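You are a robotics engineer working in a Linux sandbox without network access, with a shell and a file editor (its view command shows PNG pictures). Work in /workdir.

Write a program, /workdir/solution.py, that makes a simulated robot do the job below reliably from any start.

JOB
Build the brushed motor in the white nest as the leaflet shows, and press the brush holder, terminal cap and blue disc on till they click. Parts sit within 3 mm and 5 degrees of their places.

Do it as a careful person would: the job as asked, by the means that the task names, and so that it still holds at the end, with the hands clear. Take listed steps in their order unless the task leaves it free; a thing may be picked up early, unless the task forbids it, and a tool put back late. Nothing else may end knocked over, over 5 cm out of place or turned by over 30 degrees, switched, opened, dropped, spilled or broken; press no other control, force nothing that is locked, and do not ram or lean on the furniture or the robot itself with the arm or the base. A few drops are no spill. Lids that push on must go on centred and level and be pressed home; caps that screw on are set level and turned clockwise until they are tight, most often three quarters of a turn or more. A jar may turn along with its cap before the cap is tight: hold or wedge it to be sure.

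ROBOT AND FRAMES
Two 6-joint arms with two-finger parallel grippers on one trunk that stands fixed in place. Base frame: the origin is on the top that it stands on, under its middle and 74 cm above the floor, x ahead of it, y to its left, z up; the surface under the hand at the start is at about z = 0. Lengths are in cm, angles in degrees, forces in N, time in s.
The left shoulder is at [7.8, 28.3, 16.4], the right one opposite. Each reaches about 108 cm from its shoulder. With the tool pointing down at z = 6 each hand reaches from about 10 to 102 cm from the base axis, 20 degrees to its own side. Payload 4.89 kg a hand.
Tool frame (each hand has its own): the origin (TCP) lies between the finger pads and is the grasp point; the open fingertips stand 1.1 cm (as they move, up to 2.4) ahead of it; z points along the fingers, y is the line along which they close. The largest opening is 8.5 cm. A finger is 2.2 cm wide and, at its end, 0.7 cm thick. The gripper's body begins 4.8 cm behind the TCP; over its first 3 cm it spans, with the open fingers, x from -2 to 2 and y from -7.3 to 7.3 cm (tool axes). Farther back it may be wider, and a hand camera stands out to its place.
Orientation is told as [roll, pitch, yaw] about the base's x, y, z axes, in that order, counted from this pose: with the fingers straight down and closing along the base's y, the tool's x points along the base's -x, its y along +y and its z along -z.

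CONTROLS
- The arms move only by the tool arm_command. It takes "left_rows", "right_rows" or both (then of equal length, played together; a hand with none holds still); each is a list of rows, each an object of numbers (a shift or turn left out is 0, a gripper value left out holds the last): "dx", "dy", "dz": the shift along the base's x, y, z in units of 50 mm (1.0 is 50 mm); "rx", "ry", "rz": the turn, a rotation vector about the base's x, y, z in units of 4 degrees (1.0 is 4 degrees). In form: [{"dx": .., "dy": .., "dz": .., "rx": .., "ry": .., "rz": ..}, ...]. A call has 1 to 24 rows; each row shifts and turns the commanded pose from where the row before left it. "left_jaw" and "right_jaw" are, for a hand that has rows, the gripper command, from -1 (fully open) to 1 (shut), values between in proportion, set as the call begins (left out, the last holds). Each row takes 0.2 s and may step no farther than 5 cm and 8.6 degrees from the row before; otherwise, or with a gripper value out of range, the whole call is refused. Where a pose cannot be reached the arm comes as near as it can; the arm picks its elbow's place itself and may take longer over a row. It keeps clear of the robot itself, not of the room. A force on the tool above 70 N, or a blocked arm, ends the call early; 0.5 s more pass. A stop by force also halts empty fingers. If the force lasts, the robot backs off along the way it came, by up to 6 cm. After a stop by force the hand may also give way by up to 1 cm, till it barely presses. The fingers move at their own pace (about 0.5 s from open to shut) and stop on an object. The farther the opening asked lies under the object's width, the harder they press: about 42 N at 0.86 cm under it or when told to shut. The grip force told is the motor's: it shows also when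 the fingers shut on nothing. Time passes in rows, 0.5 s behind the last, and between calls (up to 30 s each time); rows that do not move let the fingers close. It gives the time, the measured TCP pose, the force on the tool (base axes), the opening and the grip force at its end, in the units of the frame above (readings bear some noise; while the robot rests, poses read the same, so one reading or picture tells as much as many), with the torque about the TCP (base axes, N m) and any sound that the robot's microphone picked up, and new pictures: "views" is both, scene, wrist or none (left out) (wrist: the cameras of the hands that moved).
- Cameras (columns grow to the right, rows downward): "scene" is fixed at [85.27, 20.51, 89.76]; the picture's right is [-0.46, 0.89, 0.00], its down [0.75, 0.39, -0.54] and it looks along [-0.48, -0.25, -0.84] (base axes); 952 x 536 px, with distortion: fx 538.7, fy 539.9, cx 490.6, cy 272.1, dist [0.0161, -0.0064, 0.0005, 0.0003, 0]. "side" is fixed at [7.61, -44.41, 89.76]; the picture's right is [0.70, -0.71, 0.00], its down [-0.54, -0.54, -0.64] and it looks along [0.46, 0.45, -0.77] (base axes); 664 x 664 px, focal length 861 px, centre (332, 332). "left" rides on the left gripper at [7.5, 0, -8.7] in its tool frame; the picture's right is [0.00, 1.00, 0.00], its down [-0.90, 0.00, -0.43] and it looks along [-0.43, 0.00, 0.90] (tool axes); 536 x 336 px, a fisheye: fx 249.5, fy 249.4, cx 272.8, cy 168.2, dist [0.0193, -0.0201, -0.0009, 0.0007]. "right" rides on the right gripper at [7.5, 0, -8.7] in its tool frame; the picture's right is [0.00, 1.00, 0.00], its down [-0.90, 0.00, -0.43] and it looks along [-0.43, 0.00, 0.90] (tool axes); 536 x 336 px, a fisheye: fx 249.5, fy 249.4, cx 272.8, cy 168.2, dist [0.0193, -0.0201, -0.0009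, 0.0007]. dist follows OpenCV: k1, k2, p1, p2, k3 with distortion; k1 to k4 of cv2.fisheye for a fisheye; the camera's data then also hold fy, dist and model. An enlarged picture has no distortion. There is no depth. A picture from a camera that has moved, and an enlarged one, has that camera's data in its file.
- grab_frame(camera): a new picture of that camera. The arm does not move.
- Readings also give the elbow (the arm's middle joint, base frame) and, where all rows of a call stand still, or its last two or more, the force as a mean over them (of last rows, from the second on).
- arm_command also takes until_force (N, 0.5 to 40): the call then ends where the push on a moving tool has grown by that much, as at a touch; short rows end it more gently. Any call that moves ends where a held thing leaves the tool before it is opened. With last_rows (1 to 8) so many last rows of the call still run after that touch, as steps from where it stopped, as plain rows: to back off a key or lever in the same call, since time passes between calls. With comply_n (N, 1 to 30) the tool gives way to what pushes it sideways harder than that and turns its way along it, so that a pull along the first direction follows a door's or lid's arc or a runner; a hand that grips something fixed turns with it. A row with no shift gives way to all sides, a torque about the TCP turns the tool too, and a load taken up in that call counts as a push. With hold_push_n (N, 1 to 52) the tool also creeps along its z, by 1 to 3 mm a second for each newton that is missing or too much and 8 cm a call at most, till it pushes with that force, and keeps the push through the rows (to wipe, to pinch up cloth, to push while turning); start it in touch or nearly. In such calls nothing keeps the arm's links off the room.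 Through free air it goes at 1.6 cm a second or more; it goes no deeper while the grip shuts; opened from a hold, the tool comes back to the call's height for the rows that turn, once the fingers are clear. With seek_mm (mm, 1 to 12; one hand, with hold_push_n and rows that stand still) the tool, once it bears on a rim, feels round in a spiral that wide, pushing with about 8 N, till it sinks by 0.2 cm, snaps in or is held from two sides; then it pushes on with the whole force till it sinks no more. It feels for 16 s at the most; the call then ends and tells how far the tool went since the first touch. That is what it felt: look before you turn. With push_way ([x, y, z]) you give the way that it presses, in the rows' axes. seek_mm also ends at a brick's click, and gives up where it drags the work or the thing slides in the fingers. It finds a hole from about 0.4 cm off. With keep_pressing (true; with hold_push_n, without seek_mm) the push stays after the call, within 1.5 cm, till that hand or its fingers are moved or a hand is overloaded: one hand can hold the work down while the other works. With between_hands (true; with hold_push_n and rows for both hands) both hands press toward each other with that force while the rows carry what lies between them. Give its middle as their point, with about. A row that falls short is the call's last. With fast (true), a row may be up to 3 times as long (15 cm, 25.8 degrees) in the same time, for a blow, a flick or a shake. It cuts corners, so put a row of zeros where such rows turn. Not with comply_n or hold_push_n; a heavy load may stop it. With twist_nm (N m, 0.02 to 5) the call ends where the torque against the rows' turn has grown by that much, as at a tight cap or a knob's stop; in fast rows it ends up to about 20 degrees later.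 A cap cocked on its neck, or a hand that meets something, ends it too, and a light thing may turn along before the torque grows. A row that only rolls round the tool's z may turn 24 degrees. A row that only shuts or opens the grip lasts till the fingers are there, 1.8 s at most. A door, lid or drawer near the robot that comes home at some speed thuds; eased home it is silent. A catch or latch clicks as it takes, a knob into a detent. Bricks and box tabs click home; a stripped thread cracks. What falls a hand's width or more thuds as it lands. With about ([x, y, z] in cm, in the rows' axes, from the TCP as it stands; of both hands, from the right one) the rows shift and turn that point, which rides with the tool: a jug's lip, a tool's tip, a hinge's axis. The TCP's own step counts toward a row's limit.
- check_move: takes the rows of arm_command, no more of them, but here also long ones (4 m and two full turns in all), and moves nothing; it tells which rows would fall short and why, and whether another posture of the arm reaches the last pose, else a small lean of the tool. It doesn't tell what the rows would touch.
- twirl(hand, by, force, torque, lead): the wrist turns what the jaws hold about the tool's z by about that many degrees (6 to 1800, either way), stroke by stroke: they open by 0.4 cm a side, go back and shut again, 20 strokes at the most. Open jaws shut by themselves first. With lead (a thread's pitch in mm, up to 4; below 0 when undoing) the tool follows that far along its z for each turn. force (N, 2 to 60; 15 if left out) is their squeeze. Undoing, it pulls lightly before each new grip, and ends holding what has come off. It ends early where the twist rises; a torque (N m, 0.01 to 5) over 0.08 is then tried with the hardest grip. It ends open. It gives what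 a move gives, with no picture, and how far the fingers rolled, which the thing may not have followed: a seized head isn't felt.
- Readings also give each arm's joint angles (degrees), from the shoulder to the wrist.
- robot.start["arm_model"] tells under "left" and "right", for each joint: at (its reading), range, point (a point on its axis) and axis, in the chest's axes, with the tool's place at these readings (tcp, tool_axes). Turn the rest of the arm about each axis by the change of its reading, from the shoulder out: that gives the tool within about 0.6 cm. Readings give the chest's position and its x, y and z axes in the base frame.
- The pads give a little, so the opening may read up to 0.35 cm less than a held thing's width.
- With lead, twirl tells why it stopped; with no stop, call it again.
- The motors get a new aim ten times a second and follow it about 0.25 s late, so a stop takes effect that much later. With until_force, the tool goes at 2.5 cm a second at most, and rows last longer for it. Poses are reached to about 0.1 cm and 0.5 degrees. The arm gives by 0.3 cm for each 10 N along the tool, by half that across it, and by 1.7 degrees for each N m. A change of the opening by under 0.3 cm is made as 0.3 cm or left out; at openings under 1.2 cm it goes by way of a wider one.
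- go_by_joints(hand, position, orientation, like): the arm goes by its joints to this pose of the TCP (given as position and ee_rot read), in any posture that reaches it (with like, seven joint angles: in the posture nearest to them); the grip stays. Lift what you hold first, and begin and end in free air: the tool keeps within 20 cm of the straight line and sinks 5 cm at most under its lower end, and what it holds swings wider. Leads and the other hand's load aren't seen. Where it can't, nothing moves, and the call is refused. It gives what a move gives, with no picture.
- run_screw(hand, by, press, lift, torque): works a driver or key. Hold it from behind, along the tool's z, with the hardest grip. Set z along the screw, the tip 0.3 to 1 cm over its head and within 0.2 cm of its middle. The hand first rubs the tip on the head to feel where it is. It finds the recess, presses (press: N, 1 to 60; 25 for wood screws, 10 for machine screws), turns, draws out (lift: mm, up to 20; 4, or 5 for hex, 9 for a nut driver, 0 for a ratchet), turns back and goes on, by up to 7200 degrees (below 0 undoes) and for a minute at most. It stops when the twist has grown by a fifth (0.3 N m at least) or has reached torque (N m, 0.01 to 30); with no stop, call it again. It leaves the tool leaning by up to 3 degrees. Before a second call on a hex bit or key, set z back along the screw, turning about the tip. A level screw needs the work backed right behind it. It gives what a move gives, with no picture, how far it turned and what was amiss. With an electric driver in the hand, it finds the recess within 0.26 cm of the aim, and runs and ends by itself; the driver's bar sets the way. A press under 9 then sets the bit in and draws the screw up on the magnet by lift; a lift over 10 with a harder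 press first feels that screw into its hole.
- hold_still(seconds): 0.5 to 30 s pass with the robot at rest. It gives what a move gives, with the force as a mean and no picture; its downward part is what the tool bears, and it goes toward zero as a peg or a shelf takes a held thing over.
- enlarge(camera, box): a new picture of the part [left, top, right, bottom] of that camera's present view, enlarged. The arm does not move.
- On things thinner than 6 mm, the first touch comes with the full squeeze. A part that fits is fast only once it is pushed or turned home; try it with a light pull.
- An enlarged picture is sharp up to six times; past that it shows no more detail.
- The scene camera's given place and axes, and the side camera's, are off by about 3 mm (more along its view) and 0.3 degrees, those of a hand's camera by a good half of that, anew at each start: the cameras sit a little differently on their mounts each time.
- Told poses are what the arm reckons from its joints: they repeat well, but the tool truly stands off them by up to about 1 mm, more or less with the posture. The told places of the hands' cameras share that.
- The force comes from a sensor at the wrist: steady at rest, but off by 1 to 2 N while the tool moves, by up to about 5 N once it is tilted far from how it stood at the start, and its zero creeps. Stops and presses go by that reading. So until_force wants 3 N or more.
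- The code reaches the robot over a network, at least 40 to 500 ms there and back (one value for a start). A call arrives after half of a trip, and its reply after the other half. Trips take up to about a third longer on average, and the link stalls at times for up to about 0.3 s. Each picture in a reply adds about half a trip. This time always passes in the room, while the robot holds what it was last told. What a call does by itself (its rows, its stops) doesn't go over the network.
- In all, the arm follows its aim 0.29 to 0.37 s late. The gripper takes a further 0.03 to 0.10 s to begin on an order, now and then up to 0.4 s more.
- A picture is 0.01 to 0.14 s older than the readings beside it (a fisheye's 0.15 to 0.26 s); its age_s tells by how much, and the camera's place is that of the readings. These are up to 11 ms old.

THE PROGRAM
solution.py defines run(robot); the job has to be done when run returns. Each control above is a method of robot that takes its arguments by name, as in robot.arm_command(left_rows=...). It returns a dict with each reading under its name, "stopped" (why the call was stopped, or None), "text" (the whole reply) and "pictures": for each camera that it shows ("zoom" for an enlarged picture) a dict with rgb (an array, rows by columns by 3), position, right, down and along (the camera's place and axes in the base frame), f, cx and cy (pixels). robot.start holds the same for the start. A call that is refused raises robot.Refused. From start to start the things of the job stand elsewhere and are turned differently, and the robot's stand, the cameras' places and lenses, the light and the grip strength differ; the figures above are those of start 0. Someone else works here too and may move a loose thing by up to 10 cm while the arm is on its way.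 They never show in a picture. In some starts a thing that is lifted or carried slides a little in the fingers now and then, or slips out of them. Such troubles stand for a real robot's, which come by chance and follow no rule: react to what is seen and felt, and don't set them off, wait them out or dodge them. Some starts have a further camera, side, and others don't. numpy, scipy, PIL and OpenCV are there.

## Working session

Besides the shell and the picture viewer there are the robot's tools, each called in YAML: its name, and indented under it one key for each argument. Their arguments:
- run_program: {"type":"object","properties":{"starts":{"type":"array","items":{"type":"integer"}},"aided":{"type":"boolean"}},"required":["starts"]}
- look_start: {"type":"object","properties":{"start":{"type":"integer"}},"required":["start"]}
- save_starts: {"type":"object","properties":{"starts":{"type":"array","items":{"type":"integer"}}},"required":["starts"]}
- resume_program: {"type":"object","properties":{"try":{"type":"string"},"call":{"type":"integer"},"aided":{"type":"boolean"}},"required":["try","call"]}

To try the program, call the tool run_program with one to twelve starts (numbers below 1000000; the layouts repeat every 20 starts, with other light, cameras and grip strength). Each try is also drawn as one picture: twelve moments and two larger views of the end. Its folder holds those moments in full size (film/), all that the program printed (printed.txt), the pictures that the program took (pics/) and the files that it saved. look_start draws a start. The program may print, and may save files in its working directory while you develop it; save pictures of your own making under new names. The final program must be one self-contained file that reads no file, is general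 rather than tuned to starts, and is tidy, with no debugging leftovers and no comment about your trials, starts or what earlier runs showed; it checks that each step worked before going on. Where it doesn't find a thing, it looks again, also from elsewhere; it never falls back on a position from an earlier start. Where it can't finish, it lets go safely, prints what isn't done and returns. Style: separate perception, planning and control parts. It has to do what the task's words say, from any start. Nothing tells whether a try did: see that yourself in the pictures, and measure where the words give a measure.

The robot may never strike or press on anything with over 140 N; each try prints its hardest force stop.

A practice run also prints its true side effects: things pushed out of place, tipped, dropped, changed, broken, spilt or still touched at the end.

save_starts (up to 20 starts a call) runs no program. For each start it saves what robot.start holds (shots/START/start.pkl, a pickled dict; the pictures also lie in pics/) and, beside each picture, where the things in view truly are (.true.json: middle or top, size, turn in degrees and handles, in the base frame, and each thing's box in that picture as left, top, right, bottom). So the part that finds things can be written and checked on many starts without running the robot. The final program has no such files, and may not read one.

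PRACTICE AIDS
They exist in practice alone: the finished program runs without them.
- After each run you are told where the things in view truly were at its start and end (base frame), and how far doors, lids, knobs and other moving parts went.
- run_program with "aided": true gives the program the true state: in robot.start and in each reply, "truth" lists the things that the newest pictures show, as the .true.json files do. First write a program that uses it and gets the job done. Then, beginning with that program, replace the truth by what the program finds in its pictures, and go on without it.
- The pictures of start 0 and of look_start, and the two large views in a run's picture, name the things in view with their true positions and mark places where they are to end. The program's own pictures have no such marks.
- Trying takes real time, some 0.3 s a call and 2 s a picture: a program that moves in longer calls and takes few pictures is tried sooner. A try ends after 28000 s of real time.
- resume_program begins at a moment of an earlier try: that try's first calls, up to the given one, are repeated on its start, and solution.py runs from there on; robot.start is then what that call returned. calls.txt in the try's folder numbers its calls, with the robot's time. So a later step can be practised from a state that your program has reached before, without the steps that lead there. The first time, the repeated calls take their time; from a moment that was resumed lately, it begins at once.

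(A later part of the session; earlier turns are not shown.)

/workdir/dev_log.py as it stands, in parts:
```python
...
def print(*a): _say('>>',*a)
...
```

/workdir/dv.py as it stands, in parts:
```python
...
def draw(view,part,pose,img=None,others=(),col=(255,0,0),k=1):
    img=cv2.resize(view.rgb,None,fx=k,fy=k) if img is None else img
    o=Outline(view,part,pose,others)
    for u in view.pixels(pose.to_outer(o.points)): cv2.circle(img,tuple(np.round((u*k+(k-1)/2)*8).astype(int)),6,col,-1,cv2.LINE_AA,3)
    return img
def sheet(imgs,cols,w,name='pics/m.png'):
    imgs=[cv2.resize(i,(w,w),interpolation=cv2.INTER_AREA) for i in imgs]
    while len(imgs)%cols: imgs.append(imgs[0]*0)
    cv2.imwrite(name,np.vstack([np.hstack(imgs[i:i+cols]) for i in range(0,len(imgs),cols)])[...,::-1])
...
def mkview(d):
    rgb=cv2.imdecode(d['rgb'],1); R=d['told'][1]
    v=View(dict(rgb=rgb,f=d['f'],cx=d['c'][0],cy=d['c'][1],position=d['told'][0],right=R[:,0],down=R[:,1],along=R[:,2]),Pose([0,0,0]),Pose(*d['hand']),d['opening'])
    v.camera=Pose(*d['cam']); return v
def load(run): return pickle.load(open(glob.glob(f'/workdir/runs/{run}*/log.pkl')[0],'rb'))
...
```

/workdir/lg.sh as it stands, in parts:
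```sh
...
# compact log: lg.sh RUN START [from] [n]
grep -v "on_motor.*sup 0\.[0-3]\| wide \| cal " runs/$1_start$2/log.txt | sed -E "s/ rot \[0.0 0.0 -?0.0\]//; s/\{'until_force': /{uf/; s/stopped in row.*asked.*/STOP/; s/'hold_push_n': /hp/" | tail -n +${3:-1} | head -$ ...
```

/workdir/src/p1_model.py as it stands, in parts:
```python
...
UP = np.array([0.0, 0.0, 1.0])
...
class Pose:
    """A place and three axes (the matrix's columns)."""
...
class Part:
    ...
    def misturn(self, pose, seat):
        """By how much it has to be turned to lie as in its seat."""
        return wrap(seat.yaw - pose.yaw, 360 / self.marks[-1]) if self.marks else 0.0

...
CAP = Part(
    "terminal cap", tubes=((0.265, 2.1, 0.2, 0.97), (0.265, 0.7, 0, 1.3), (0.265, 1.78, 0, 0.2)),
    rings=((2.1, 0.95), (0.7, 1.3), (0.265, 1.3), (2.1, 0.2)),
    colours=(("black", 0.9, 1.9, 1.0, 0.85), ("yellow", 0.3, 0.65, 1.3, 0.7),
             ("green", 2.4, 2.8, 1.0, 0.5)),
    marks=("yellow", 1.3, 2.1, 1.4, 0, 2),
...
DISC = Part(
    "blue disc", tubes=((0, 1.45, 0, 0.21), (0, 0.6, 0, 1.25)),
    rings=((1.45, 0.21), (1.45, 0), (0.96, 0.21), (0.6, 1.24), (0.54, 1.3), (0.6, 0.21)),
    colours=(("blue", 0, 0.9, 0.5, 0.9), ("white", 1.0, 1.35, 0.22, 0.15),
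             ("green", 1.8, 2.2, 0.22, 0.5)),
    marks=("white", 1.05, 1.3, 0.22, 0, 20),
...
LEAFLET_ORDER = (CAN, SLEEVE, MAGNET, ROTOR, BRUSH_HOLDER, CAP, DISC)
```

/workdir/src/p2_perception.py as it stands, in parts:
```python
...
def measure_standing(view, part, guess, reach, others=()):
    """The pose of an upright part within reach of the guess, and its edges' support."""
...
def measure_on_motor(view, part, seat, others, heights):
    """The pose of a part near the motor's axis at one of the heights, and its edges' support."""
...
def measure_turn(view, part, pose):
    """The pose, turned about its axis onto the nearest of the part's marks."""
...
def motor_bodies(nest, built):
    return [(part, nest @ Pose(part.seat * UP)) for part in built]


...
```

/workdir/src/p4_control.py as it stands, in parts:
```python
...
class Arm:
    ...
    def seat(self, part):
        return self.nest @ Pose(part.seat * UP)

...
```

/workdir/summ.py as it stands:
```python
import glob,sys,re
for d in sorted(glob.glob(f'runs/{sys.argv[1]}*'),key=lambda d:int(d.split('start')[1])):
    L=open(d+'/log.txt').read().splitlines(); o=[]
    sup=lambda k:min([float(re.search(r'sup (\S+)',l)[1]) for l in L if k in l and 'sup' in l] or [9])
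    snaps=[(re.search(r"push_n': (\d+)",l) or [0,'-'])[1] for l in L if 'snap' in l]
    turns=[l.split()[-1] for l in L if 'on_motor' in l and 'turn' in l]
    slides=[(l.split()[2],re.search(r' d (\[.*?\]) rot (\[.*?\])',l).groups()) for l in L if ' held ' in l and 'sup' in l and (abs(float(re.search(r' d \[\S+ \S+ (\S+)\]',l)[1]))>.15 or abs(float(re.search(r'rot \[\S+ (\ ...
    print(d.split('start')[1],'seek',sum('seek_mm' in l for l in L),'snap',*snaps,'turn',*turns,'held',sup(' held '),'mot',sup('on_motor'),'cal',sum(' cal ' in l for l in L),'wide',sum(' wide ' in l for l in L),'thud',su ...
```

```bash
cd /workdir && for d in runs/01[5-9]* runs/02*; do [ -f $d/log.txt ] && grep -B2 "seek_mm" $d/log.txt | grep -v "^--" | sed "s|^|$(basename $d) |" | sed -E "s/\{'until_force': /{uf/; s/stopped in row.*asked.*/STOP/" | cut -c1-170; done; python3 summ.py 017
```

```text
016_start2 #8 held can [-0.06 -0.02 5.78] d [0.01 -0.00 -0.00] rot [0.0 -0.0 0.0] sup 0.92 
016_start2    t74 r [16.83 4.98 10.07] yaw 60 o 4.2 F [1.5 0.3 -0.5] {uf8} STOP
016_start2    t78 r [17.01 4.95 8.98] yaw 60 o 4.2 F [-0.2 0.1 1.4] {'hold_push_n': 8, 'seek_mm': 5} stopped in row 2 (right hand): it sank and bears again, or is held fr
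016_start2 #13 held flux sleeve [-0.03 -0.03 2.82] d [-0.02 0.00 0.03] rot [0.0 0.1 -0.0] sup 0.72 
016_start2    t101 r [17.27 4.96 12.01] yaw 60 o 4.64 F [0.0 0.3 1.2] {uf8} STOP
016_start2    t110 r [16.96 5.04 7.17] yaw 60 o 4.64 F [0.3 0.4 0.8] {'hold_push_n': 8, 'seek_mm': 5} stopped in row 2 (right hand): it sank and bears again, or is held f
016_start2 #21 held magnet ring [0.01 -0.06 4.75] d [0.00 -0.00 -0.02] rot [0.0 -0.1 0.0] sup 0.84 
016_start2    t142 r [17.23 5.26 13.94] yaw 45 o 3.76 F [-0.1 0.8 1.1] {uf8} STOP
016_start2    t150 r [17.12 4.97 11.50] yaw 45 o 3.76 F [-0.6 0.4 1.0] {'hold_push_n': 8, 'seek_mm': 5} stopped in row 2 (right hand): it sank and bears again, or is held
016_start2 #31 held brush holder [0.05 -0.05 2.77] d [0.02 0.00 -0.02] rot [-0.0 0.0 0.0] sup 0.90 
016_start2    t201 r [16.97 5.28 12.17] yaw -270 o 4.2 F [0.4 0.0 0.2] {uf8} STOP
016_start2    t219 r [17.06 4.87 11.76] yaw -269 o 4.2 F [0.7 6.9 7.8] {'hold_push_n': 8, 'seek_mm': 5} 
016_start2 #43 held blue disc [0.03 -0.05 2.85] d [0.02 0.00 -0.02] rot [-0.0 0.2 0.0] sup 0.87 
016_start2    t298 r [17.17 4.84 15.75] yaw 55 o 1.16 F [0.2 0.1 1.5] {uf8} STOP
016_start2    t316 r [17.02 4.36 15.82] yaw 55 o 1.16 F [1.3 2.6 9.2] {'hold_push_n': 8, 'seek_mm': 5} 
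016_start2 #44 held blue disc [0.02 -0.06 2.86] d [-0.00 -0.00 0.01] rot [-0.0 -0.1 0.0] sup 0.80 
016_start2    t322 r [17.14 4.88 15.60] yaw 54 o 1.16 F [0.3 1.0 0.5] {uf8} STOP
016_start2    t326 r [16.99 4.89 14.90] yaw 54 o 1.16 F [0.3 1.2 1.8] {'hold_push_n': 8, 'seek_mm': 5} stopped in row 2 (right hand): it sank and bears again, or is held 
016_start3 #12 held can [0.02 0.04 5.78] d [0.05 0.01 -0.06] rot [0.0 -0.2 -0.0] sup 0.89 
016_start3    t159 r [36.87 -4.90 10.18] yaw 45 o 4.2 F [0.6 -0.3 0.3] {uf8} STOP
016_start3    t164 r [37.01 -4.97 9.00] yaw 45 o 4.2 F [0.2 0.4 0.8] {'hold_push_n': 8, 'seek_mm': 5} stopped in row 2 (right hand): it sank and bears again, or is held f
016_start3 #17 held flux sleeve [0.09 0.02 2.88] d [0.01 0.00 -0.03] rot [-0.0 -0.1 0.0] sup 0.78 
016_start3    t191 r [37.43 -4.92 12.06] yaw 45 o 4.64 F [0.7 0.8 0.5] {uf8} STOP
016_start3    t199 r [37.19 -4.81 7.26] yaw 45 o 4.64 F [-0.1 0.2 0.6] {'hold_push_n': 8, 'seek_mm': 5} stopped in row 2 (right hand): it sank and bears again, or is held
016_start3 #22 held magnet ring [0.03 0.03 4.76] d [0.01 0.00 -0.04] rot [-0.0 -0.2 -0.0] sup 0.85 
016_start3    t222 r [37.28 -4.63 14.00] yaw 30 o 3.76 F [0.6 0.4 0.6] {uf8} STOP
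016_start3    t228 r [37.02 -4.84 11.56] yaw 30 o 3.76 F [-0.1 -0.7 0.9] {'hold_push_n': 8, 'seek_mm': 5} stopped in row 2 (right hand): it sank and bears again, or is he
016_start3 #46 held brush holder [0.04 0.04 2.73] d [0.03 0.00 -0.05] rot [-0.0 0.1 0.0] sup 0.86 
016_start3    t336 r [37.09 -4.62 12.29] yaw -255 o 4.16 F [0.3 0.0 0.4] {uf8} STOP
016_start3    t346 r [37.07 -4.94 11.72] yaw -255 o 4.16 F [-0.1 0.5 1.2] {'hold_push_n': 8, 'seek_mm': 5} stopped in row 2 (right hand): it sank and bears again, or is h
016_start3 #58 held blue disc [0.01 0.04 2.85] d [0.02 0.00 -0.03] rot [-0.0 0.2 0.0] sup 0.87 
016_start3    t423 r [37.16 -5.06 15.71] yaw 44 o 1.2 F [0.4 0.5 0.6] {uf8} STOP
016_start3    t429 r [37.00 -5.10 14.92] yaw 44 o 1.2 F [0.7 0.3 1.1] {'hold_push_n': 8, 'seek_mm': 5} stopped in row 2 (right hand): it sank and bears again, or is held 
017_start14 #13 held flux sleeve [-0.01 -0.00 2.93] d [-0.01 -0.00 0.01] rot [0.1 0.0 0.0] sup 0.76 
017_start14    t107 r [22.01 14.96 12.08] yaw 60 o 4.65 F [0.1 -0.5 -0.4] {uf8} STOP
017_start14    t116 r [22.10 14.94 7.30] yaw 60 o 4.65 F [-0.3 1.4 1.0] {'hold_push_n': 8, 'seek_mm': 5} stopped in row 2 (right hand): it sank and bears again, or is hel
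017_start15 #41 held blue disc [0.00 0.02 2.82] d [-0.01 -0.01 0.03] rot [-0.0 0.2 0.0] sup 0.84  turn 0.2
017_start15    t301 l [12.04 4.99 15.50] yaw -71 o 1.16 F [-1.0 0.8 0.6] {uf8} STOP
017_start15    t319 l [11.90 4.45 14.95] yaw -72 o 1.16 F [-0.1 3.2 7.1] {'hold_push_n': 8, 'seek_mm': 5} 
017_start7 #8 held can [-0.09 -0.01 5.82] d [0.04 -0.02 0.00] rot [0.1 0.1 0.0] sup 0.96 
017_start7    t80 r [37.10 -5.06 10.04] yaw -240 o 4.16 F [-1.0 -0.5 0.5] {uf8} STOP
017_start7    t83 r [37.04 -5.10 9.00] yaw -240 o 4.16 F [-0.1 -0.9 1.3] {'hold_push_n': 8, 'seek_mm': 5} stopped in row 2 (right hand): it sank and bears again, or is he
022_start12 #40 held rotor [-7.97 -0.01 1.44] d [-0.03 -0.01 0.07] rot [-0.0 0.5 0.0] sup 0.59 
022_start12    t301 l [30.85 8.88 15.82] yaw -135 o 1.16 F [0.3 6.3 -3.8] {uf8} 
022_start12    t326 l [30.77 8.90 10.32] yaw -136 o 1.16 F [1.4 5.8 3.0] {'hold_push_n': 8, 'seek_mm': 5} 
022_start12 #41 held rotor [-8.03 -0.00 1.54] d [-0.06 0.00 0.10] rot [-0.0 0.4 0.0] sup 0.62 
022_start12    t339 l [30.82 8.93 15.61] yaw -135 o 1.16 F [0.6 6.5 -3.5] {uf8} 
022_start12    t364 l [30.73 8.87 10.32] yaw -137 o 1.16 F [2.7 7.0 2.9] {'hold_push_n': 8, 'seek_mm': 5} 
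022_start12 #42 held rotor [-8.06 0.01 1.62] d [-0.04 0.01 0.08] rot [-0.0 0.5 0.0] sup 0.61 
022_start12    t377 l [30.81 8.85 15.32] yaw -135 o 1.16 F [-0.1 6.6 -3.5] {uf8} 
022_start12    t402 l [31.01 8.96 10.33] yaw -137 o 1.16 F [-7.4 4.8 4.6] {'hold_push_n': 8, 'seek_mm': 5} 
022_start12 #50 held rotor [-7.86 -0.04 1.64] d [-0.02 0.03 0.05] rot [-0.0 0.3 0.0] sup 0.64 
022_start12    t462 l [31.99 8.35 15.39] yaw -90 o 1.16 F [-0.4 2.6 -2.9] {uf8} 
022_start12    t485 l [31.91 8.02 10.31] yaw -93 o 1.16 F [0.8 0.4 6.2] {'hold_push_n': 8, 'seek_mm': 5} 
022_start12 #51 held rotor [-7.88 -0.03 2.12] d [-0.02 0.01 0.48] rot [0.0 3.6 0.0] sup 0.68 
022_start12    t498 l [32.01 8.45 13.98] yaw -90 o 1.16 F [0.1 3.5 -4.1] {uf8} 
022_start12    t510 l [31.91 7.88 10.32] yaw -89 o 1.16 F [0.4 3.6 -1.2] {'hold_push_n': 8, 'seek_mm': 5} stopped in row 2 (left hand): it sank and bears again, or is hel
022_start12 #52 held rotor [-7.81 -0.03 2.72] d [0.07 -0.00 0.61] rot [0.1 4.7 0.0] sup 0.72 
022_start12    t521 l [31.94 8.45 12.09] yaw -90 o 1.16 F [0.9 3.5 -3.1] {uf8} 
022_start12    t530 l [31.86 8.23 10.31] yaw -89 o 1.16 F [0.8 4.7 -1.6] {'hold_push_n': 8, 'seek_mm': 5} stopped in row 2 (left hand): it sank and bears again, or is hel
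022_start12 #60 held rotor [-7.89 -0.08 1.66] d [-0.03 0.01 0.07] rot [0.0 0.3 -0.0] sup 0.57 
022_start12    t579 l [30.69 8.74 15.75] yaw -135 o 1.16 F [0.7 5.8 -3.7] {uf8} 
022_start12    t603 l [30.69 8.80 10.31] yaw -139 o 1.16 F [-5.8 4.1 3.4] {'hold_push_n': 8, 'seek_mm': 5} 
022_start12 #61 held rotor [-7.98 -0.06 1.65] d [-0.09 0.02 -0.01] rot [-0.0 -0.1 0.0] sup 0.60 
022_start12    t616 l [30.69 8.79 15.75] yaw -135 o 1.16 F [-0.2 6.4 -3.7] {uf8} 
022_start12    t641 l [30.78 8.91 10.32] yaw -139 o 1.16 F [-7.0 6.9 7.7] {'hold_push_n': 8, 'seek_mm': 5} 
022_start12 #62 held rotor [-8.01 -0.07 1.66] d [-0.02 -0.01 0.02] rot [-0.0 0.2 0.0] sup 0.61 
022_start12    t655 l [30.73 8.81 15.67] yaw -135 o 1.16 F [0.2 5.7 -3.8] {uf8} 
022_start12    t680 l [30.48 8.78 10.33] yaw -139 o 1.16 F [-4.4 1.0 7.1] {'hold_push_n': 8, 'seek_mm': 5} 
022_start12 #70 held rotor [-7.92 -0.07 1.53] d [-0.03 -0.00 0.04] rot [0.0 0.1 -0.0] sup 0.64 
022_start12    t739 l [32.00 8.43 15.69] yaw -90 o 1.16 F [0.9 4.2 -3.5] {uf8} 
022_start12    t758 l [31.83 7.40 10.30] yaw -91 o 1.16 F [6.0 7.7 6.2] {'hold_push_n': 8, 'seek_mm': 5} 
022_start12 #71 held rotor [-7.89 -0.06 2.76] d [0.03 0.01 1.23] rot [0.0 8.9 0.0] sup 0.70 
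022_start12    t773 l [31.97 8.46 12.15] yaw -90 o 1.16 F [0.1 4.4 -3.0] {uf8} 
022_start12    t783 l [31.82 8.37 10.28] yaw -89 o 1.16 F [1.0 3.7 -1.8] {'hold_push_n': 8, 'seek_mm': 5} stopped in row 2 (left hand): it sank and bears again, or is hel
022_start12 #72 held rotor [-7.88 -0.06 2.80] d [0.01 -0.00 0.04] rot [-0.1 0.5 -0.0] sup 0.71 
022_start12    t794 l [32.04 8.45 12.25] yaw -90 o 1.16 F [0.1 3.0 -3.4] {uf8} 
022_start12    t804 l [31.84 8.31 10.31] yaw -89 o 1.16 F [-0.1 2.5 -0.3] {'hold_push_n': 8, 'seek_mm': 5} stopped in row 2 (left hand): it sank and bears again, or is he
022_start12 #80 held rotor [-7.97 -0.14 1.60] d [-0.01 -0.03 0.00] rot [0.0 -0.0 -0.0] sup 0.55 
022_start12    t851 l [32.04 8.38 15.73] yaw -90 o 1.16 F [0.0 3.9 -3.3] {uf8} 
022_start12    t865 l [31.79 7.82 10.32] yaw -89 o 1.16 F [1.3 5.6 -2.3] {'hold_push_n': 8, 'seek_mm': 5} stopped in row 2 (left hand): it sank and bears again, or is hel
022_start12 #81 held rotor [-7.96 -0.14 2.22] d [0.01 0.00 0.61] rot [-0.0 4.4 -0.0] sup 0.62 
022_start12    t875 l [32.06 8.30 13.97] yaw -90 o 1.16 F [0.3 3.7 -3.6] {uf8} 
022_start12    t887 l [31.77 7.89 10.34] yaw -89 o 1.16 F [1.0 4.4 -2.0] {'hold_push_n': 8, 'seek_mm': 5} stopped in row 2 (left hand): it sank and bears again, or is hel
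022_start12 #82 held rotor [-7.90 -0.14 2.72] d [0.06 0.00 0.50] rot [-0.1 3.8 -0.0] sup 0.70 
022_start12    t904 l [32.00 8.42 12.37] yaw -90 o 1.16 F [0.3 3.6 -3.1] {uf8} 
022_start12    t914 l [31.83 8.03 10.29] yaw -89 o 1.2 F [0.4 3.8 -1.4] {'hold_push_n': 8, 'seek_mm': 5} stopped in row 2 (left hand): it sank and bears again, or is held
022_start12 #90 held rotor [-7.89 -0.06 1.55] d [-0.05 0.00 0.06] rot [0.0 0.1 -0.0] sup 0.53 
022_start12    t969 l [30.78 8.83 15.74] yaw -136 o 1.16 F [0.2 5.2 -3.5] {uf8} 
022_start12    t993 l [30.28 8.57 10.30] yaw -135 o 1.16 F [2.7 0.0 7.2] {'hold_push_n': 8, 'seek_mm': 5} 
022_start12 #91 held rotor [-7.84 -0.06 2.23] d [0.05 -0.00 0.68] rot [-0.0 5.6 -0.0] sup 0.64 
022_start12    t1010 l [30.88 8.90 13.38] yaw -135 o 1.16 F [0.1 5.4 -3.7] {uf8} 
022_start12    t1032 l [30.72 8.97 10.29] yaw -139 o 1.16 F [-3.8 1.1 2.6] {'hold_push_n': 8, 'seek_mm': 5} 
022_start12 #92 held rotor [-7.90 -0.06 2.35] d [-0.06 0.00 0.12] rot [-0.0 0.9 -0.0] sup 0.68 
022_start12    t1047 l [30.90 8.90 13.13] yaw -135 o 1.16 F [0.2 5.7 -3.9] {uf8} 
022_start12    t1068 l [30.37 8.81 10.30] yaw -136 o 1.16 F [0.6 -2.6 0.3] {'hold_push_n': 8, 'seek_mm': 5} 
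022_start12 #100 held rotor [-7.92 -0.08 1.82] d [0.01 -0.02 0.03] rot [-0.0 0.4 -0.0] sup 0.64 
022_start12    t1128 l [31.93 8.60 14.35] yaw -90 o 1.16 F [0.7 4.2 -3.5] {uf8} 
022_start12    t1141 l [31.73 8.17 10.33] yaw -90 o 1.16 F [2.0 4.2 -1.1] {'hold_push_n': 8, 'seek_mm': 5} stopped in row 2 (left hand): it sank and bears again, or is he
022_start12 #101 held rotor [-7.88 -0.08 2.33] d [0.04 0.00 0.52] rot [-0.0 3.9 -0.0] sup 0.72 
022_start12    t1156 l [32.02 8.58 12.85] yaw -90 o 1.16 F [0.1 3.6 -3.9] {uf8} 
022_start12    t1167 l [31.83 8.26 10.29] yaw -89 o 1.16 F [0.7 4.1 -1.4] {'hold_push_n': 8, 'seek_mm': 5} stopped in row 2 (left hand): it sank and bears again, or is he
022_start12 #102 held rotor [-7.80 -0.07 2.72] d [0.08 0.00 0.39] rot [0.0 3.2 0.0] sup 0.73 
022_start12    t1183 l [32.00 8.62 11.82] yaw -90 o 1.16 F [-0.2 2.8 -3.2] {uf8} 
022_start12    t1192 l [31.89 8.08 10.23] yaw -89 o 1.16 F [1.4 4.4 -1.3] {'hold_push_n': 8, 'seek_mm': 5} stopped in row 2 (left hand): it sank and bears again, or is he
022_start12 #110 held rotor [-7.89 -0.05 1.79] d [0.01 -0.01 0.06] rot [-0.0 0.6 -0.0] sup 0.66 
022_start12    t1244 l [32.01 8.61 14.36] yaw -91 o 1.16 F [0.1 3.8 -2.9] {uf8} 
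022_start12    t1266 l [31.93 8.43 10.31] yaw -93 o 1.16 F [-3.5 -1.5 3.2] {'hold_push_n': 8, 'seek_mm': 5} 
022_start12 #111 held rotor [-7.98 -0.03 1.85] d [-0.09 0.02 0.05] rot [0.0 0.0 0.0] sup 0.61 
022_start12    t1280 l [31.96 8.52 14.47] yaw -91 o 1.16 F [0.2 4.2 -2.4] {uf8} 
022_start12    t1292 l [31.82 8.43 10.33] yaw -89 o 1.16 F [0.6 4.0 -2.1] {'hold_push_n': 8, 'seek_mm': 5} stopped in row 2 (left hand): it sank and bears again, or is he
022_start12 #112 held rotor [-8.01 -0.05 1.88] d [-0.03 -0.02 0.03] rot [-0.0 0.2 -0.0] sup 0.61 
022_start12    t1304 l [32.02 8.52 14.34] yaw -91 o 1.16 F [0.1 3.7 -2.4] {uf8} 
022_start12    t1316 l [31.80 8.41 10.33] yaw -89 o 1.16 F [1.1 3.1 -0.7] {'hold_push_n': 8, 'seek_mm': 5} stopped in row 2 (left hand): it sank and bears again, or is he
022_start12 #120 held rotor [-7.83 -0.13 1.88] d [0.00 -0.02 0.02] rot [-0.0 0.3 -0.0] sup 0.59 
022_start12    t1369 l [31.99 8.50 14.51] yaw -90 o 1.16 F [0.8 3.8 -1.7] {uf8} 
022_start12    t1382 l [31.79 8.11 10.32] yaw -89 o 1.16 F [2.0 4.0 -0.5] {'hold_push_n': 8, 'seek_mm': 5} stopped in row 2 (left hand): it sank and bears again, or is he
022_start12 #121 held rotor [-7.78 -0.12 2.34] d [0.06 0.00 0.46] rot [-0.1 3.6 -0.0] sup 0.68 
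022_start12    t1397 l [32.02 8.54 13.00] yaw -90 o 1.16 F [0.2 3.6 -2.9] {uf8} 
022_start12    t1408 l [31.85 8.09 10.29] yaw -88 o 1.16 F [0.4 3.0 0.0] {'hold_push_n': 8, 'seek_mm': 5} stopped in row 2 (left hand): it sank and bears again, or is hel
022_start12 #122 held rotor [-7.72 -0.12 2.84] d [0.06 0.00 0.50] rot [-0.1 3.7 -0.0] sup 0.68 
022_start12    t1419 l [32.04 8.56 12.08] yaw -90 o 1.16 F [0.3 3.0 -2.8] {uf8} 
022_start12    t1429 l [31.91 8.17 10.25] yaw -88 o 1.2 F [0.4 3.5 0.1] {'hold_push_n': 8, 'seek_mm': 5} stopped in row 2 (left hand): it sank and bears again, or is held
022_start7 #8 held can [-0.08 -0.03 5.83] d [0.04 -0.02 -0.01] rot [0.0 0.1 0.0] sup 0.95 
022_start7    t79 r [37.02 -5.03 9.99] yaw -240 o 4.16 F [-0.1 0.6 -1.9] {uf8} STOP
022_start7    t97 r [36.98 -5.08 8.98] yaw -238 o 4.16 F [-2.0 -2.1 9.4] {'hold_push_n': 8, 'seek_mm': 5} 
022_start7 #95 held blue disc [0.07 0.01 2.82] d [0.00 -0.00 -0.00] rot [0.0 0.1 -0.0] sup 0.90  turn 0.1
022_start7    t692 l [37.13 -5.12 15.56] yaw -50 o 1.15 F [-0.7 0.4 3.5] {uf8} STOP
022_start7    t694 l [37.12 -5.15 14.90] yaw -50 o 1.15 F [0.2 0.5 2.0] {'hold_push_n': 8, 'seek_mm': 5} stopped in row 2 (left hand): it sank and bears again, or is held
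022_start9 #40 held rotor [-8.02 0.02 1.65] d [-0.01 0.03 0.04] rot [0.0 0.3 0.0] sup 0.67 
022_start9    t316 l [36.89 -6.48 15.25] yaw -90 o 1.16 F [3.3 1.0 -2.2] {uf8} 
022_start9    t327 l [37.19 -6.76 10.29] yaw -90 o 1.16 F [0.6 1.4 -2.3] {'hold_push_n': 8, 'seek_mm': 5} stopped in row 2 (left hand): it sank and bears again, or is hel
022_start9 #41 held rotor [-8.08 0.05 1.63] d [-0.06 0.03 -0.02] rot [0.0 -0.4 0.0] sup 0.57 
022_start9    t336 l [36.90 -6.54 15.36] yaw -90 o 1.16 F [2.6 1.1 -2.4] {uf8} 
022_start9    t348 l [37.16 -6.73 10.30] yaw -91 o 1.16 F [2.1 1.4 -1.8] {'hold_push_n': 8, 'seek_mm': 5} stopped in row 2 (left hand): it sank and bears again, or is hel
022_start9 #42 held rotor [-8.05 0.06 1.66] d [0.03 0.00 0.02] rot [0.0 0.4 0.0] sup 0.59 
022_start9    t357 l [36.91 -6.53 15.22] yaw -90 o 1.16 F [3.0 2.0 -2.2] {uf8} 
022_start9    t369 l [37.21 -6.81 10.30] yaw -90 o 1.16 F [1.3 2.1 -1.6] {'hold_push_n': 8, 'seek_mm': 5} stopped in row 2 (left hand): it sank and bears again, or is hel
022_start9 #63 held rotor [-7.97 0.03 1.71] d [-0.02 0.02 0.02] rot [0.0 0.2 0.0] sup 0.68 
022_start9    t493 l [36.95 -6.57 15.19] yaw -90 o 1.16 F [2.3 1.4 -1.8] {uf8} 
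022_start9    t504 l [37.15 -6.81 10.27] yaw -90 o 1.16 F [2.6 1.1 -1.3] {'hold_push_n': 8, 'seek_mm': 5} stopped in row 2 (left hand): it sank and bears again, or is hel
022_start9 #64 held rotor [-8.02 0.05 1.70] d [-0.05 0.02 -0.01] rot [0.0 -0.4 0.0] sup 0.61 
022_start9    t513 l [36.88 -6.65 15.36] yaw -90 o 1.16 F [3.0 1.5 -2.6] {uf8} 
022_start9    t525 l [37.15 -6.80 10.29] yaw -90 o 1.16 F [1.4 1.5 -1.0] {'hold_push_n': 8, 'seek_mm': 5} stopped in row 2 (left hand): it sank and bears again, or is hel
022_start9 #65 held rotor [-7.99 0.05 1.73] d [0.03 -0.00 0.03] rot [0.0 0.4 0.0] sup 0.62 
022_start9    t534 l [36.85 -6.60 15.21] yaw -90 o 1.16 F [2.9 1.2 -2.3] {uf8} 
022_start9    t546 l [37.14 -6.73 10.28] yaw -91 o 1.16 F [1.9 2.5 -1.4] {'hold_push_n': 8, 'seek_mm': 5} stopped in row 2 (left hand): it sank and bears again, or is hel
022_start9 #86 held rotor [-7.99 0.03 1.66] d [-0.03 0.01 0.02] rot [0.0 0.0 0.0] sup 0.68 
022_start9    t676 l [36.90 -6.46 15.13] yaw -90 o 1.16 F [2.5 1.5 -2.3] {uf8} 
022_start9    t688 l [37.16 -6.65 10.28] yaw -91 o 1.16 F [1.7 1.9 -0.9] {'hold_push_n': 8, 'seek_mm': 5} stopped in row 2 (left hand): it sank and bears again, or is hel
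022_start9 #87 held rotor [-8.00 0.05 1.63] d [-0.01 0.02 -0.03] rot [0.0 -0.2 0.0] sup 0.60 
022_start9    t696 l [36.89 -6.59 15.24] yaw -91 o 1.16 F [2.5 1.6 -2.1] {uf8} 
022_start9    t708 l [37.12 -6.66 10.27] yaw -91 o 1.16 F [1.6 2.0 -0.6] {'hold_push_n': 8, 'seek_mm': 5} stopped in row 2 (left hand): it sank and bears again, or is hel
022_start9 #88 held rotor [-8.00 0.05 1.63] d [-0.00 -0.00 0.00] rot [0.0 -0.0 0.0] sup 0.60 
022_start9    t716 l [36.88 -6.55 15.26] yaw -90 o 1.16 F [2.5 1.4 -2.4] {uf8} 
022_start9    t728 l [37.20 -6.81 10.29] yaw -90 o 1.16 F [0.2 2.6 -1.6] {'hold_push_n': 8, 'seek_mm': 5} stopped in row 2 (left hand): it sank and bears again, or is hel
022_start9 #96 held rotor [-7.97 -0.02 1.60] d [-0.03 0.00 0.04] rot [-0.0 0.2 0.0] sup 0.69 
022_start9    t781 l [36.87 -6.43 15.13] yaw -90 o 1.16 F [2.3 1.4 -2.7] {uf8} 
022_start9    t792 l [37.14 -6.87 10.28] yaw -90 o 1.16 F [2.0 0.2 -0.9] {'hold_push_n': 8, 'seek_mm': 5} stopped in row 2 (left hand): it sank and bears again, or is hel
022_start9 #97 held rotor [-8.03 -0.00 1.79] d [-0.06 0.01 0.19] rot [0.0 1.0 0.0] sup 0.66 
022_start9    t802 l [36.91 -6.53 14.86] yaw -91 o 1.16 F [2.6 1.2 -2.6] {uf8} 
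022_start9    t824 l [36.81 -6.88 10.27] yaw -92 o 1.16 F [-0.7 2.0 5.1] {'hold_push_n': 8, 'seek_mm': 5} 
022_start9 #98 held rotor [-8.00 -0.01 2.02] d [0.03 -0.01 0.23] rot [-0.0 2.0 -0.0] sup 0.72 
022_start9    t834 l [36.94 -6.48 13.96] yaw -91 o 1.16 F [2.8 2.2 -3.1] {uf8} 
022_start9    t855 l [36.61 -6.81 10.27] yaw -91 o 1.2 F [9.2 -5.0 5.3] {'hold_push_n': 8, 'seek_mm': 5} 
022_start9 #106 held rotor [-7.91 -0.00 1.75] d [-0.01 0.01 0.05] rot [-0.0 0.4 -0.0] sup 0.67 
022_start9    t908 l [36.97 -6.63 15.08] yaw -90 o 1.16 F [3.3 1.4 -2.5] {uf8} 
022_start9    t921 l [36.76 -7.09 10.28] yaw -89 o 1.16 F [3.3 2.7 -0.6] {'hold_push_n': 8, 'seek_mm': 5} stopped in row 2 (left hand): it sank and bears again, or is hel
022_start9 #107 held rotor [-7.90 -0.01 2.11] d [0.01 -0.01 0.36] rot [-0.0 2.7 -0.0] sup 0.72 
022_start9    t930 l [36.93 -6.58 14.01] yaw -90 o 1.16 F [2.9 1.5 -2.4] {uf8} 
022_start9    t941 l [37.18 -6.92 10.28] yaw -89 o 1.16 F [1.7 1.5 -1.1] {'hold_push_n': 8, 'seek_mm': 5} stopped in row 2 (left hand): it sank and bears again, or is hel
022_start9 #108 held rotor [-7.98 0.02 2.19] d [-0.08 0.03 0.09] rot [0.0 0.2 0.0] sup 0.61 
022_start9    t951 l [36.84 -6.61 14.02] yaw -90 o 1.16 F [2.9 1.6 -2.2] {uf8} 
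022_start9    t962 l [37.11 -6.86 10.29] yaw -90 o 1.16 F [3.6 0.4 0.0] {'hold_push_n': 8, 'seek_mm': 5} stopped in row 2 (left hand): it sank and bears again, or is held
022_start9 #116 held rotor [-7.91 -0.04 1.67] d [-0.03 0.00 0.04] rot [-0.0 0.2 -0.0] sup 0.68 
022_start9    t1014 l [36.94 -6.49 15.10] yaw -90 o 1.16 F [2.8 2.0 -2.3] {uf8} 
022_start9    t1025 l [37.14 -6.90 10.28] yaw -89 o 1.2 F [1.2 -0.3 0.3] {'hold_push_n': 8, 'seek_mm': 5} stopped in row 2 (left hand): it sank and bears again, or is hel
022_start9 #117 held rotor [-7.89 -0.02 2.00] d [0.02 0.02 0.33] rot [0.0 2.5 0.0] sup 0.72 
022_start9    t1035 l [36.82 -6.52 14.14] yaw -90 o 1.16 F [3.5 2.2 -2.5] {uf8} 
022_start9    t1046 l [37.10 -6.73 10.29] yaw -90 o 1.16 F [3.4 0.7 -0.4] {'hold_push_n': 8, 'seek_mm': 5} stopped in row 2 (left hand): it sank and bears again, or is he
022_start9 #118 held rotor [-7.91 -0.01 2.10] d [-0.02 0.01 0.10] rot [0.0 0.6 0.0] sup 0.68 
022_start9    t1056 l [36.89 -6.56 13.91] yaw -90 o 1.16 F [2.8 2.1 -2.5] {uf8} 
022_start9    t1077 l [36.89 -7.22 10.28] yaw -92 o 1.16 F [0.3 3.5 4.6] {'hold_push_n': 8, 'seek_mm': 5} 
4 seek 0 snap 35 15 25 turn 89.9 -89.9 -0.2 held 0.72 mot 0.6 cal 2 wide 5 thud 0 real 2022 
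5 seek 0 snap 25 30 25 turn 89.9 88.8 88.6 -1.5 held 0.7 mot 0.69 cal 1 wide 5 thud 0 real 1765 
6 seek 0 snap 35 15 35 turn 89.8 -89.5 -0.5 held 0.72 mot 0.76 cal 1 wide 4 thud 0 real 1827 
7 seek 1 snap 35 15 25 turn 89.6 -89.7 0.1 held 0.73 mot 0.68 cal 2 wide 4 thud 0 real 1960 
8 seek 0 snap 35 15 35 turn 89.6 89.6 0.3 held 0.71 mot 0.63 cal 1 wide 4 thud 0 real 1774 
9 seek 0 snap 25 25 35 turn 89.9 89.9 3.4 held 0.7 mot 0.72 cal 1 wide 4 thud 0 real 1770 
10 seek 0 snap 45 35 35 turn -89.8 89.9 0.4 held 0.67 mot 0.7 cal 1 wide 6 thud 1 real 1861 
11 seek 0 snap 35 25 15 turn -89.6 89.0 -1.6 held 0.71 mot 0.67 cal 2 wide 6 thud 0 real 2378 
12 seek 0 snap 25 15 35 turn 89.3 90.0 2.5 held 0.73 mot 0.76 cal 1 wide 4 thud 0 real 1629 
13 seek 0 snap 25 25 25 turn -90.0 -89.6 1.2 held 0.73 mot 0.72 cal 1 wide 4 thud 0 real 1790 
14 seek 1 snap 45 25 25 turn 89.6 -90.0 0.0 held 0.76 mot 0.77 cal 1 wide 4 thud 0 real 1771 
15 seek 1 snap 35 35 35 turn 89.8 89.9 -2.2 held 0.74 mot 0.72 cal 2 wide 4 thud 0 real 2180 
```

```bash
cd /workdir && cat dv.py; cat show.py; cat t10.py
```

```text
"""dev helpers"""
import glob,pickle,json,numpy as np,cv2
exec('\n'.join(open(f).read() for f in sorted(glob.glob('/workdir/src/p[123]*.py'))),globals())
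np.set_printoptions(precision=3,suppress=True,linewidth=200)
KEY={'can':'motor can','flux sleeve':'sleeve','magnet ring':'magnet','rotor':'rotor','brush holder':'brush','terminal cap':'terminal','blue disc':'disc'}
def true_xy(T,part):
    if part is NEST: return true_xy(T,ROTOR)+[-5,14]
    return np.array([t for m,t in T.items() if KEY[part.name] in m][0]['centre'][:2])
def draw(view,part,pose,img=None,others=(),col=(255,0,0),k=1):
    img=cv2.resize(view.rgb,None,fx=k,fy=k) if img is None else img
    o=Outline(view,part,pose,others)
    for u in view.pixels(pose.to_outer(o.points)): cv2.circle(img,tuple(np.round((u*k+(k-1)/2)*8).astype(int)),6,col,-1,cv2.LINE_AA,3)
    return img
def sheet(imgs,cols,w,name='pics/m.png'):
    imgs=[cv2.resize(i,(w,w),interpolation=cv2.INTER_AREA) for i in imgs]
    while len(imgs)%cols: imgs.append(imgs[0]*0)
    cv2.imwrite(name,np.vstack([np.hstack(imgs[i:i+cols]) for i in range(0,len(imgs),cols)])[...,::-1])
def label(img,t): cv2.putText(img,t,(4,22),0,.7,(255,255,0),2); return img
PARTS={p.name:p for p in (NEST,*LEAFLET_ORDER)}
def mkview(d):
    rgb=cv2.imdecode(d['rgb'],1); R=d['told'][1]
    v=View(dict(rgb=rgb,f=d['f'],cx=d['c'][0],cy=d['c'][1],position=d['told'][0],right=R[:,0],down=R[:,1],along=R[:,2]),Pose([0,0,0]),Pose(*d['hand']),d['opening'])
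    v.camera=Pose(*d['cam']); return v
def load(run): return pickle.load(open(glob.glob(f'/workdir/runs/{run}*/log.pkl')[0],'rb'))
def shown(e):
    v=mkview(e['view'])
    if 'pose' not in e: return v.rgb
    pose=Pose(*e['pose'])
    if e['kind']=='measure_held': pose=v.hand@pose
    return draw(v,PARTS[e['part']],pose)
def unwrap_ring(v,pose,r,z,w=.3,n=360):
    a=np.radians(np.arange(0,360,360/n)); rr=np.linspace(r+w,r-w,121)
    P=np.stack([rr[:,None]*np.cos(a),rr[:,None]*np.sin(a),z+0*rr[:,None]*a],-1)
    P=Pose(pose.p,pose.R@turn([0,0,bearing(pose.to_inner(v.camera.p))])).to_outer(P)
    im=sample(v.rgb,v.pixels(P)).copy(); im[60,::6]=(255,0,0); im[40,::30]=(0,255,255); im[80,::30]=(0,255,255); return im
def votes(pairs,rmax,z0,z1,res=.01,half=None):
    r=np.arange(.1,rmax,res); z=np.arange(z0,z1,res); acc=0
    for v,pose in pairs:
        pose=Pose(pose.p,pose.R@turn([0,0,bearing(pose.to_inner(v.camera.p))]))
        for a in (range(0,360,12) if half is None else range(-half,half+1,6)):
            o=heading(a); P=pose.to_outer(r[None,:,None]*o+z[:,None,None]*UP); uv=v.pixels(P); t=unit(v.pixels(P+.01*(pose.R@np.cross(UP,o)))-uv)
            c=v.contrast(uv,t[...,::-1]*[1,-1]); acc=acc+c/(c+.01)
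    acc/=len(pairs)*(30 if half is None else len(range(-half,half+1,6))); pk=np.argwhere(acc==ndimage.maximum_filter(acc,7))
    return [(round(float(r[j]),2),round(float(z[i]),2),round(float(acc[i,j]),2)) for i,j in sorted(pk,key=lambda p:-acc[tuple(p)])[:8]],acc
from dv import *
import sys
L=load(sys.argv[1]); ids=[int(a) for a in sys.argv[2:]] or [i for i,e in enumerate(L) if 'pose' in e]
ims=[label(shown(L[i]),f"{i} {L[i].get('support',0):.2f}") for i in ids]
n=len(ims); cols=3 if n<=6 else 4 if n<=12 else 7
sheet(ims,min(cols,n),536 if n<=6 else 450 if n<=12 else 280)
from dv import *
import sys,time,glob
for f in sorted(glob.glob('runs/017*/log.pkl'))+sorted(glob.glob('runs/02[12]*/log.pkl')):
    L=pickle.load(open(f,'rb')); old=[l for l in open(f.replace('log.pkl','log.txt')) if ' cal ' in l]
    for e,o in zip([e for e in L if e['kind']=='cal'],old):
        t=time.time(); V=[mkview(d) for d in e['views']]; r=calibrate(V,Pose(*e['nest']),[PARTS[n] for n in e['built']])
        print(f[5:16],len(e['built']),r and (r[0].p.round(2),r[1].p[:2].round(2),round(r[1].yaw%180,2)),o.split('cal')[1].replace("'",'').strip()[2:75],round(time.time()-t))
```

```bash
cd /workdir && cat > t11.py <<'E'
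from dv import *
import sys,re
ims=[]
for f in sorted(glob.glob('runs/017*/log.pkl'))+['runs/022_start7/log.pkl']:
    L=pickle.load(open(f,'rb'))
    e=[e for e in L if e['kind']=='measure_on_motor' and e['part']=='blue disc'][-1]
    v=mkview(e['view']); seat=Pose(*e['guess']); nest=seat@Pose(-DISC.seat*UP); seat=nest@Pose(CAP.seat*UP)
    others=motor_bodies(nest,LEAFLET_ORDER)
    pose,sup=measure_on_motor(v,CAP,seat,others,[0]); t=measure_turn(v,CAP,pose)
    p2,s2=measure_standing(v,CAP,pose,0.5)
    print(f[5:16],(pose.p-seat.p).round(2),round(sup,2),t and round(CAP.misturn(t,seat),1),round(s2,2),(p2.p-pose.p).round(2))
    ims.append(draw(v,CAP,pose,others=others))
sheet(ims[:8],4,400)
E
python3 t11.py
```

```text
017_start10 [ 0.01 -0.02 -0.03] 0.91 None 0.6 [0. 0. 0.]
017_start11 [0.02 0.03 0.01] 0.86 None 0.58 [-0.  0.  0.]
017_start12 [-0.03 -0.02  0.03] 0.87 None 0.56 [-0. -0.  0.]
017_start13 [-0.01 -0.02 -0.01] 0.91 None 0.62 [-0. -0.  0.]
017_start14 [-0.02 -0.04  0.01] 0.94 -0.2 0.59 [-0. -0.  0.]
017_start15 [-0.04 -0.02 -0.  ] 0.95 None 0.58 [-0.  0.  0.]
017_start4/ [ 0.02 -0.02 -0.02] 0.91 -0.1 0.59 [-0.  0.  0.]
017_start5/ [-0.04 -0.01 -0.04] 0.92 None 0.6 [-0. -0.  0.]
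017_start6/ [-0.04  0.01 -0.06] 0.93 -0.2 0.57 [0. 0. 0.]
017_start7/ [ 0.02 -0.07 -0.02] 0.91 2.1 0.58 [0. 0. 0.]
017_start8/ [0.02 0.02 0.04] 0.81 1.0 0.51 [0. 0. 0.]
017_start9/ [-0.01  0.04 -0.09] 0.89 0.2 0.57 [-0. -0.  0.]
022_start7/ [-0.04 -0.01  0.  ] 0.95 0.5 0.59 [-0.  0.  0.]
```

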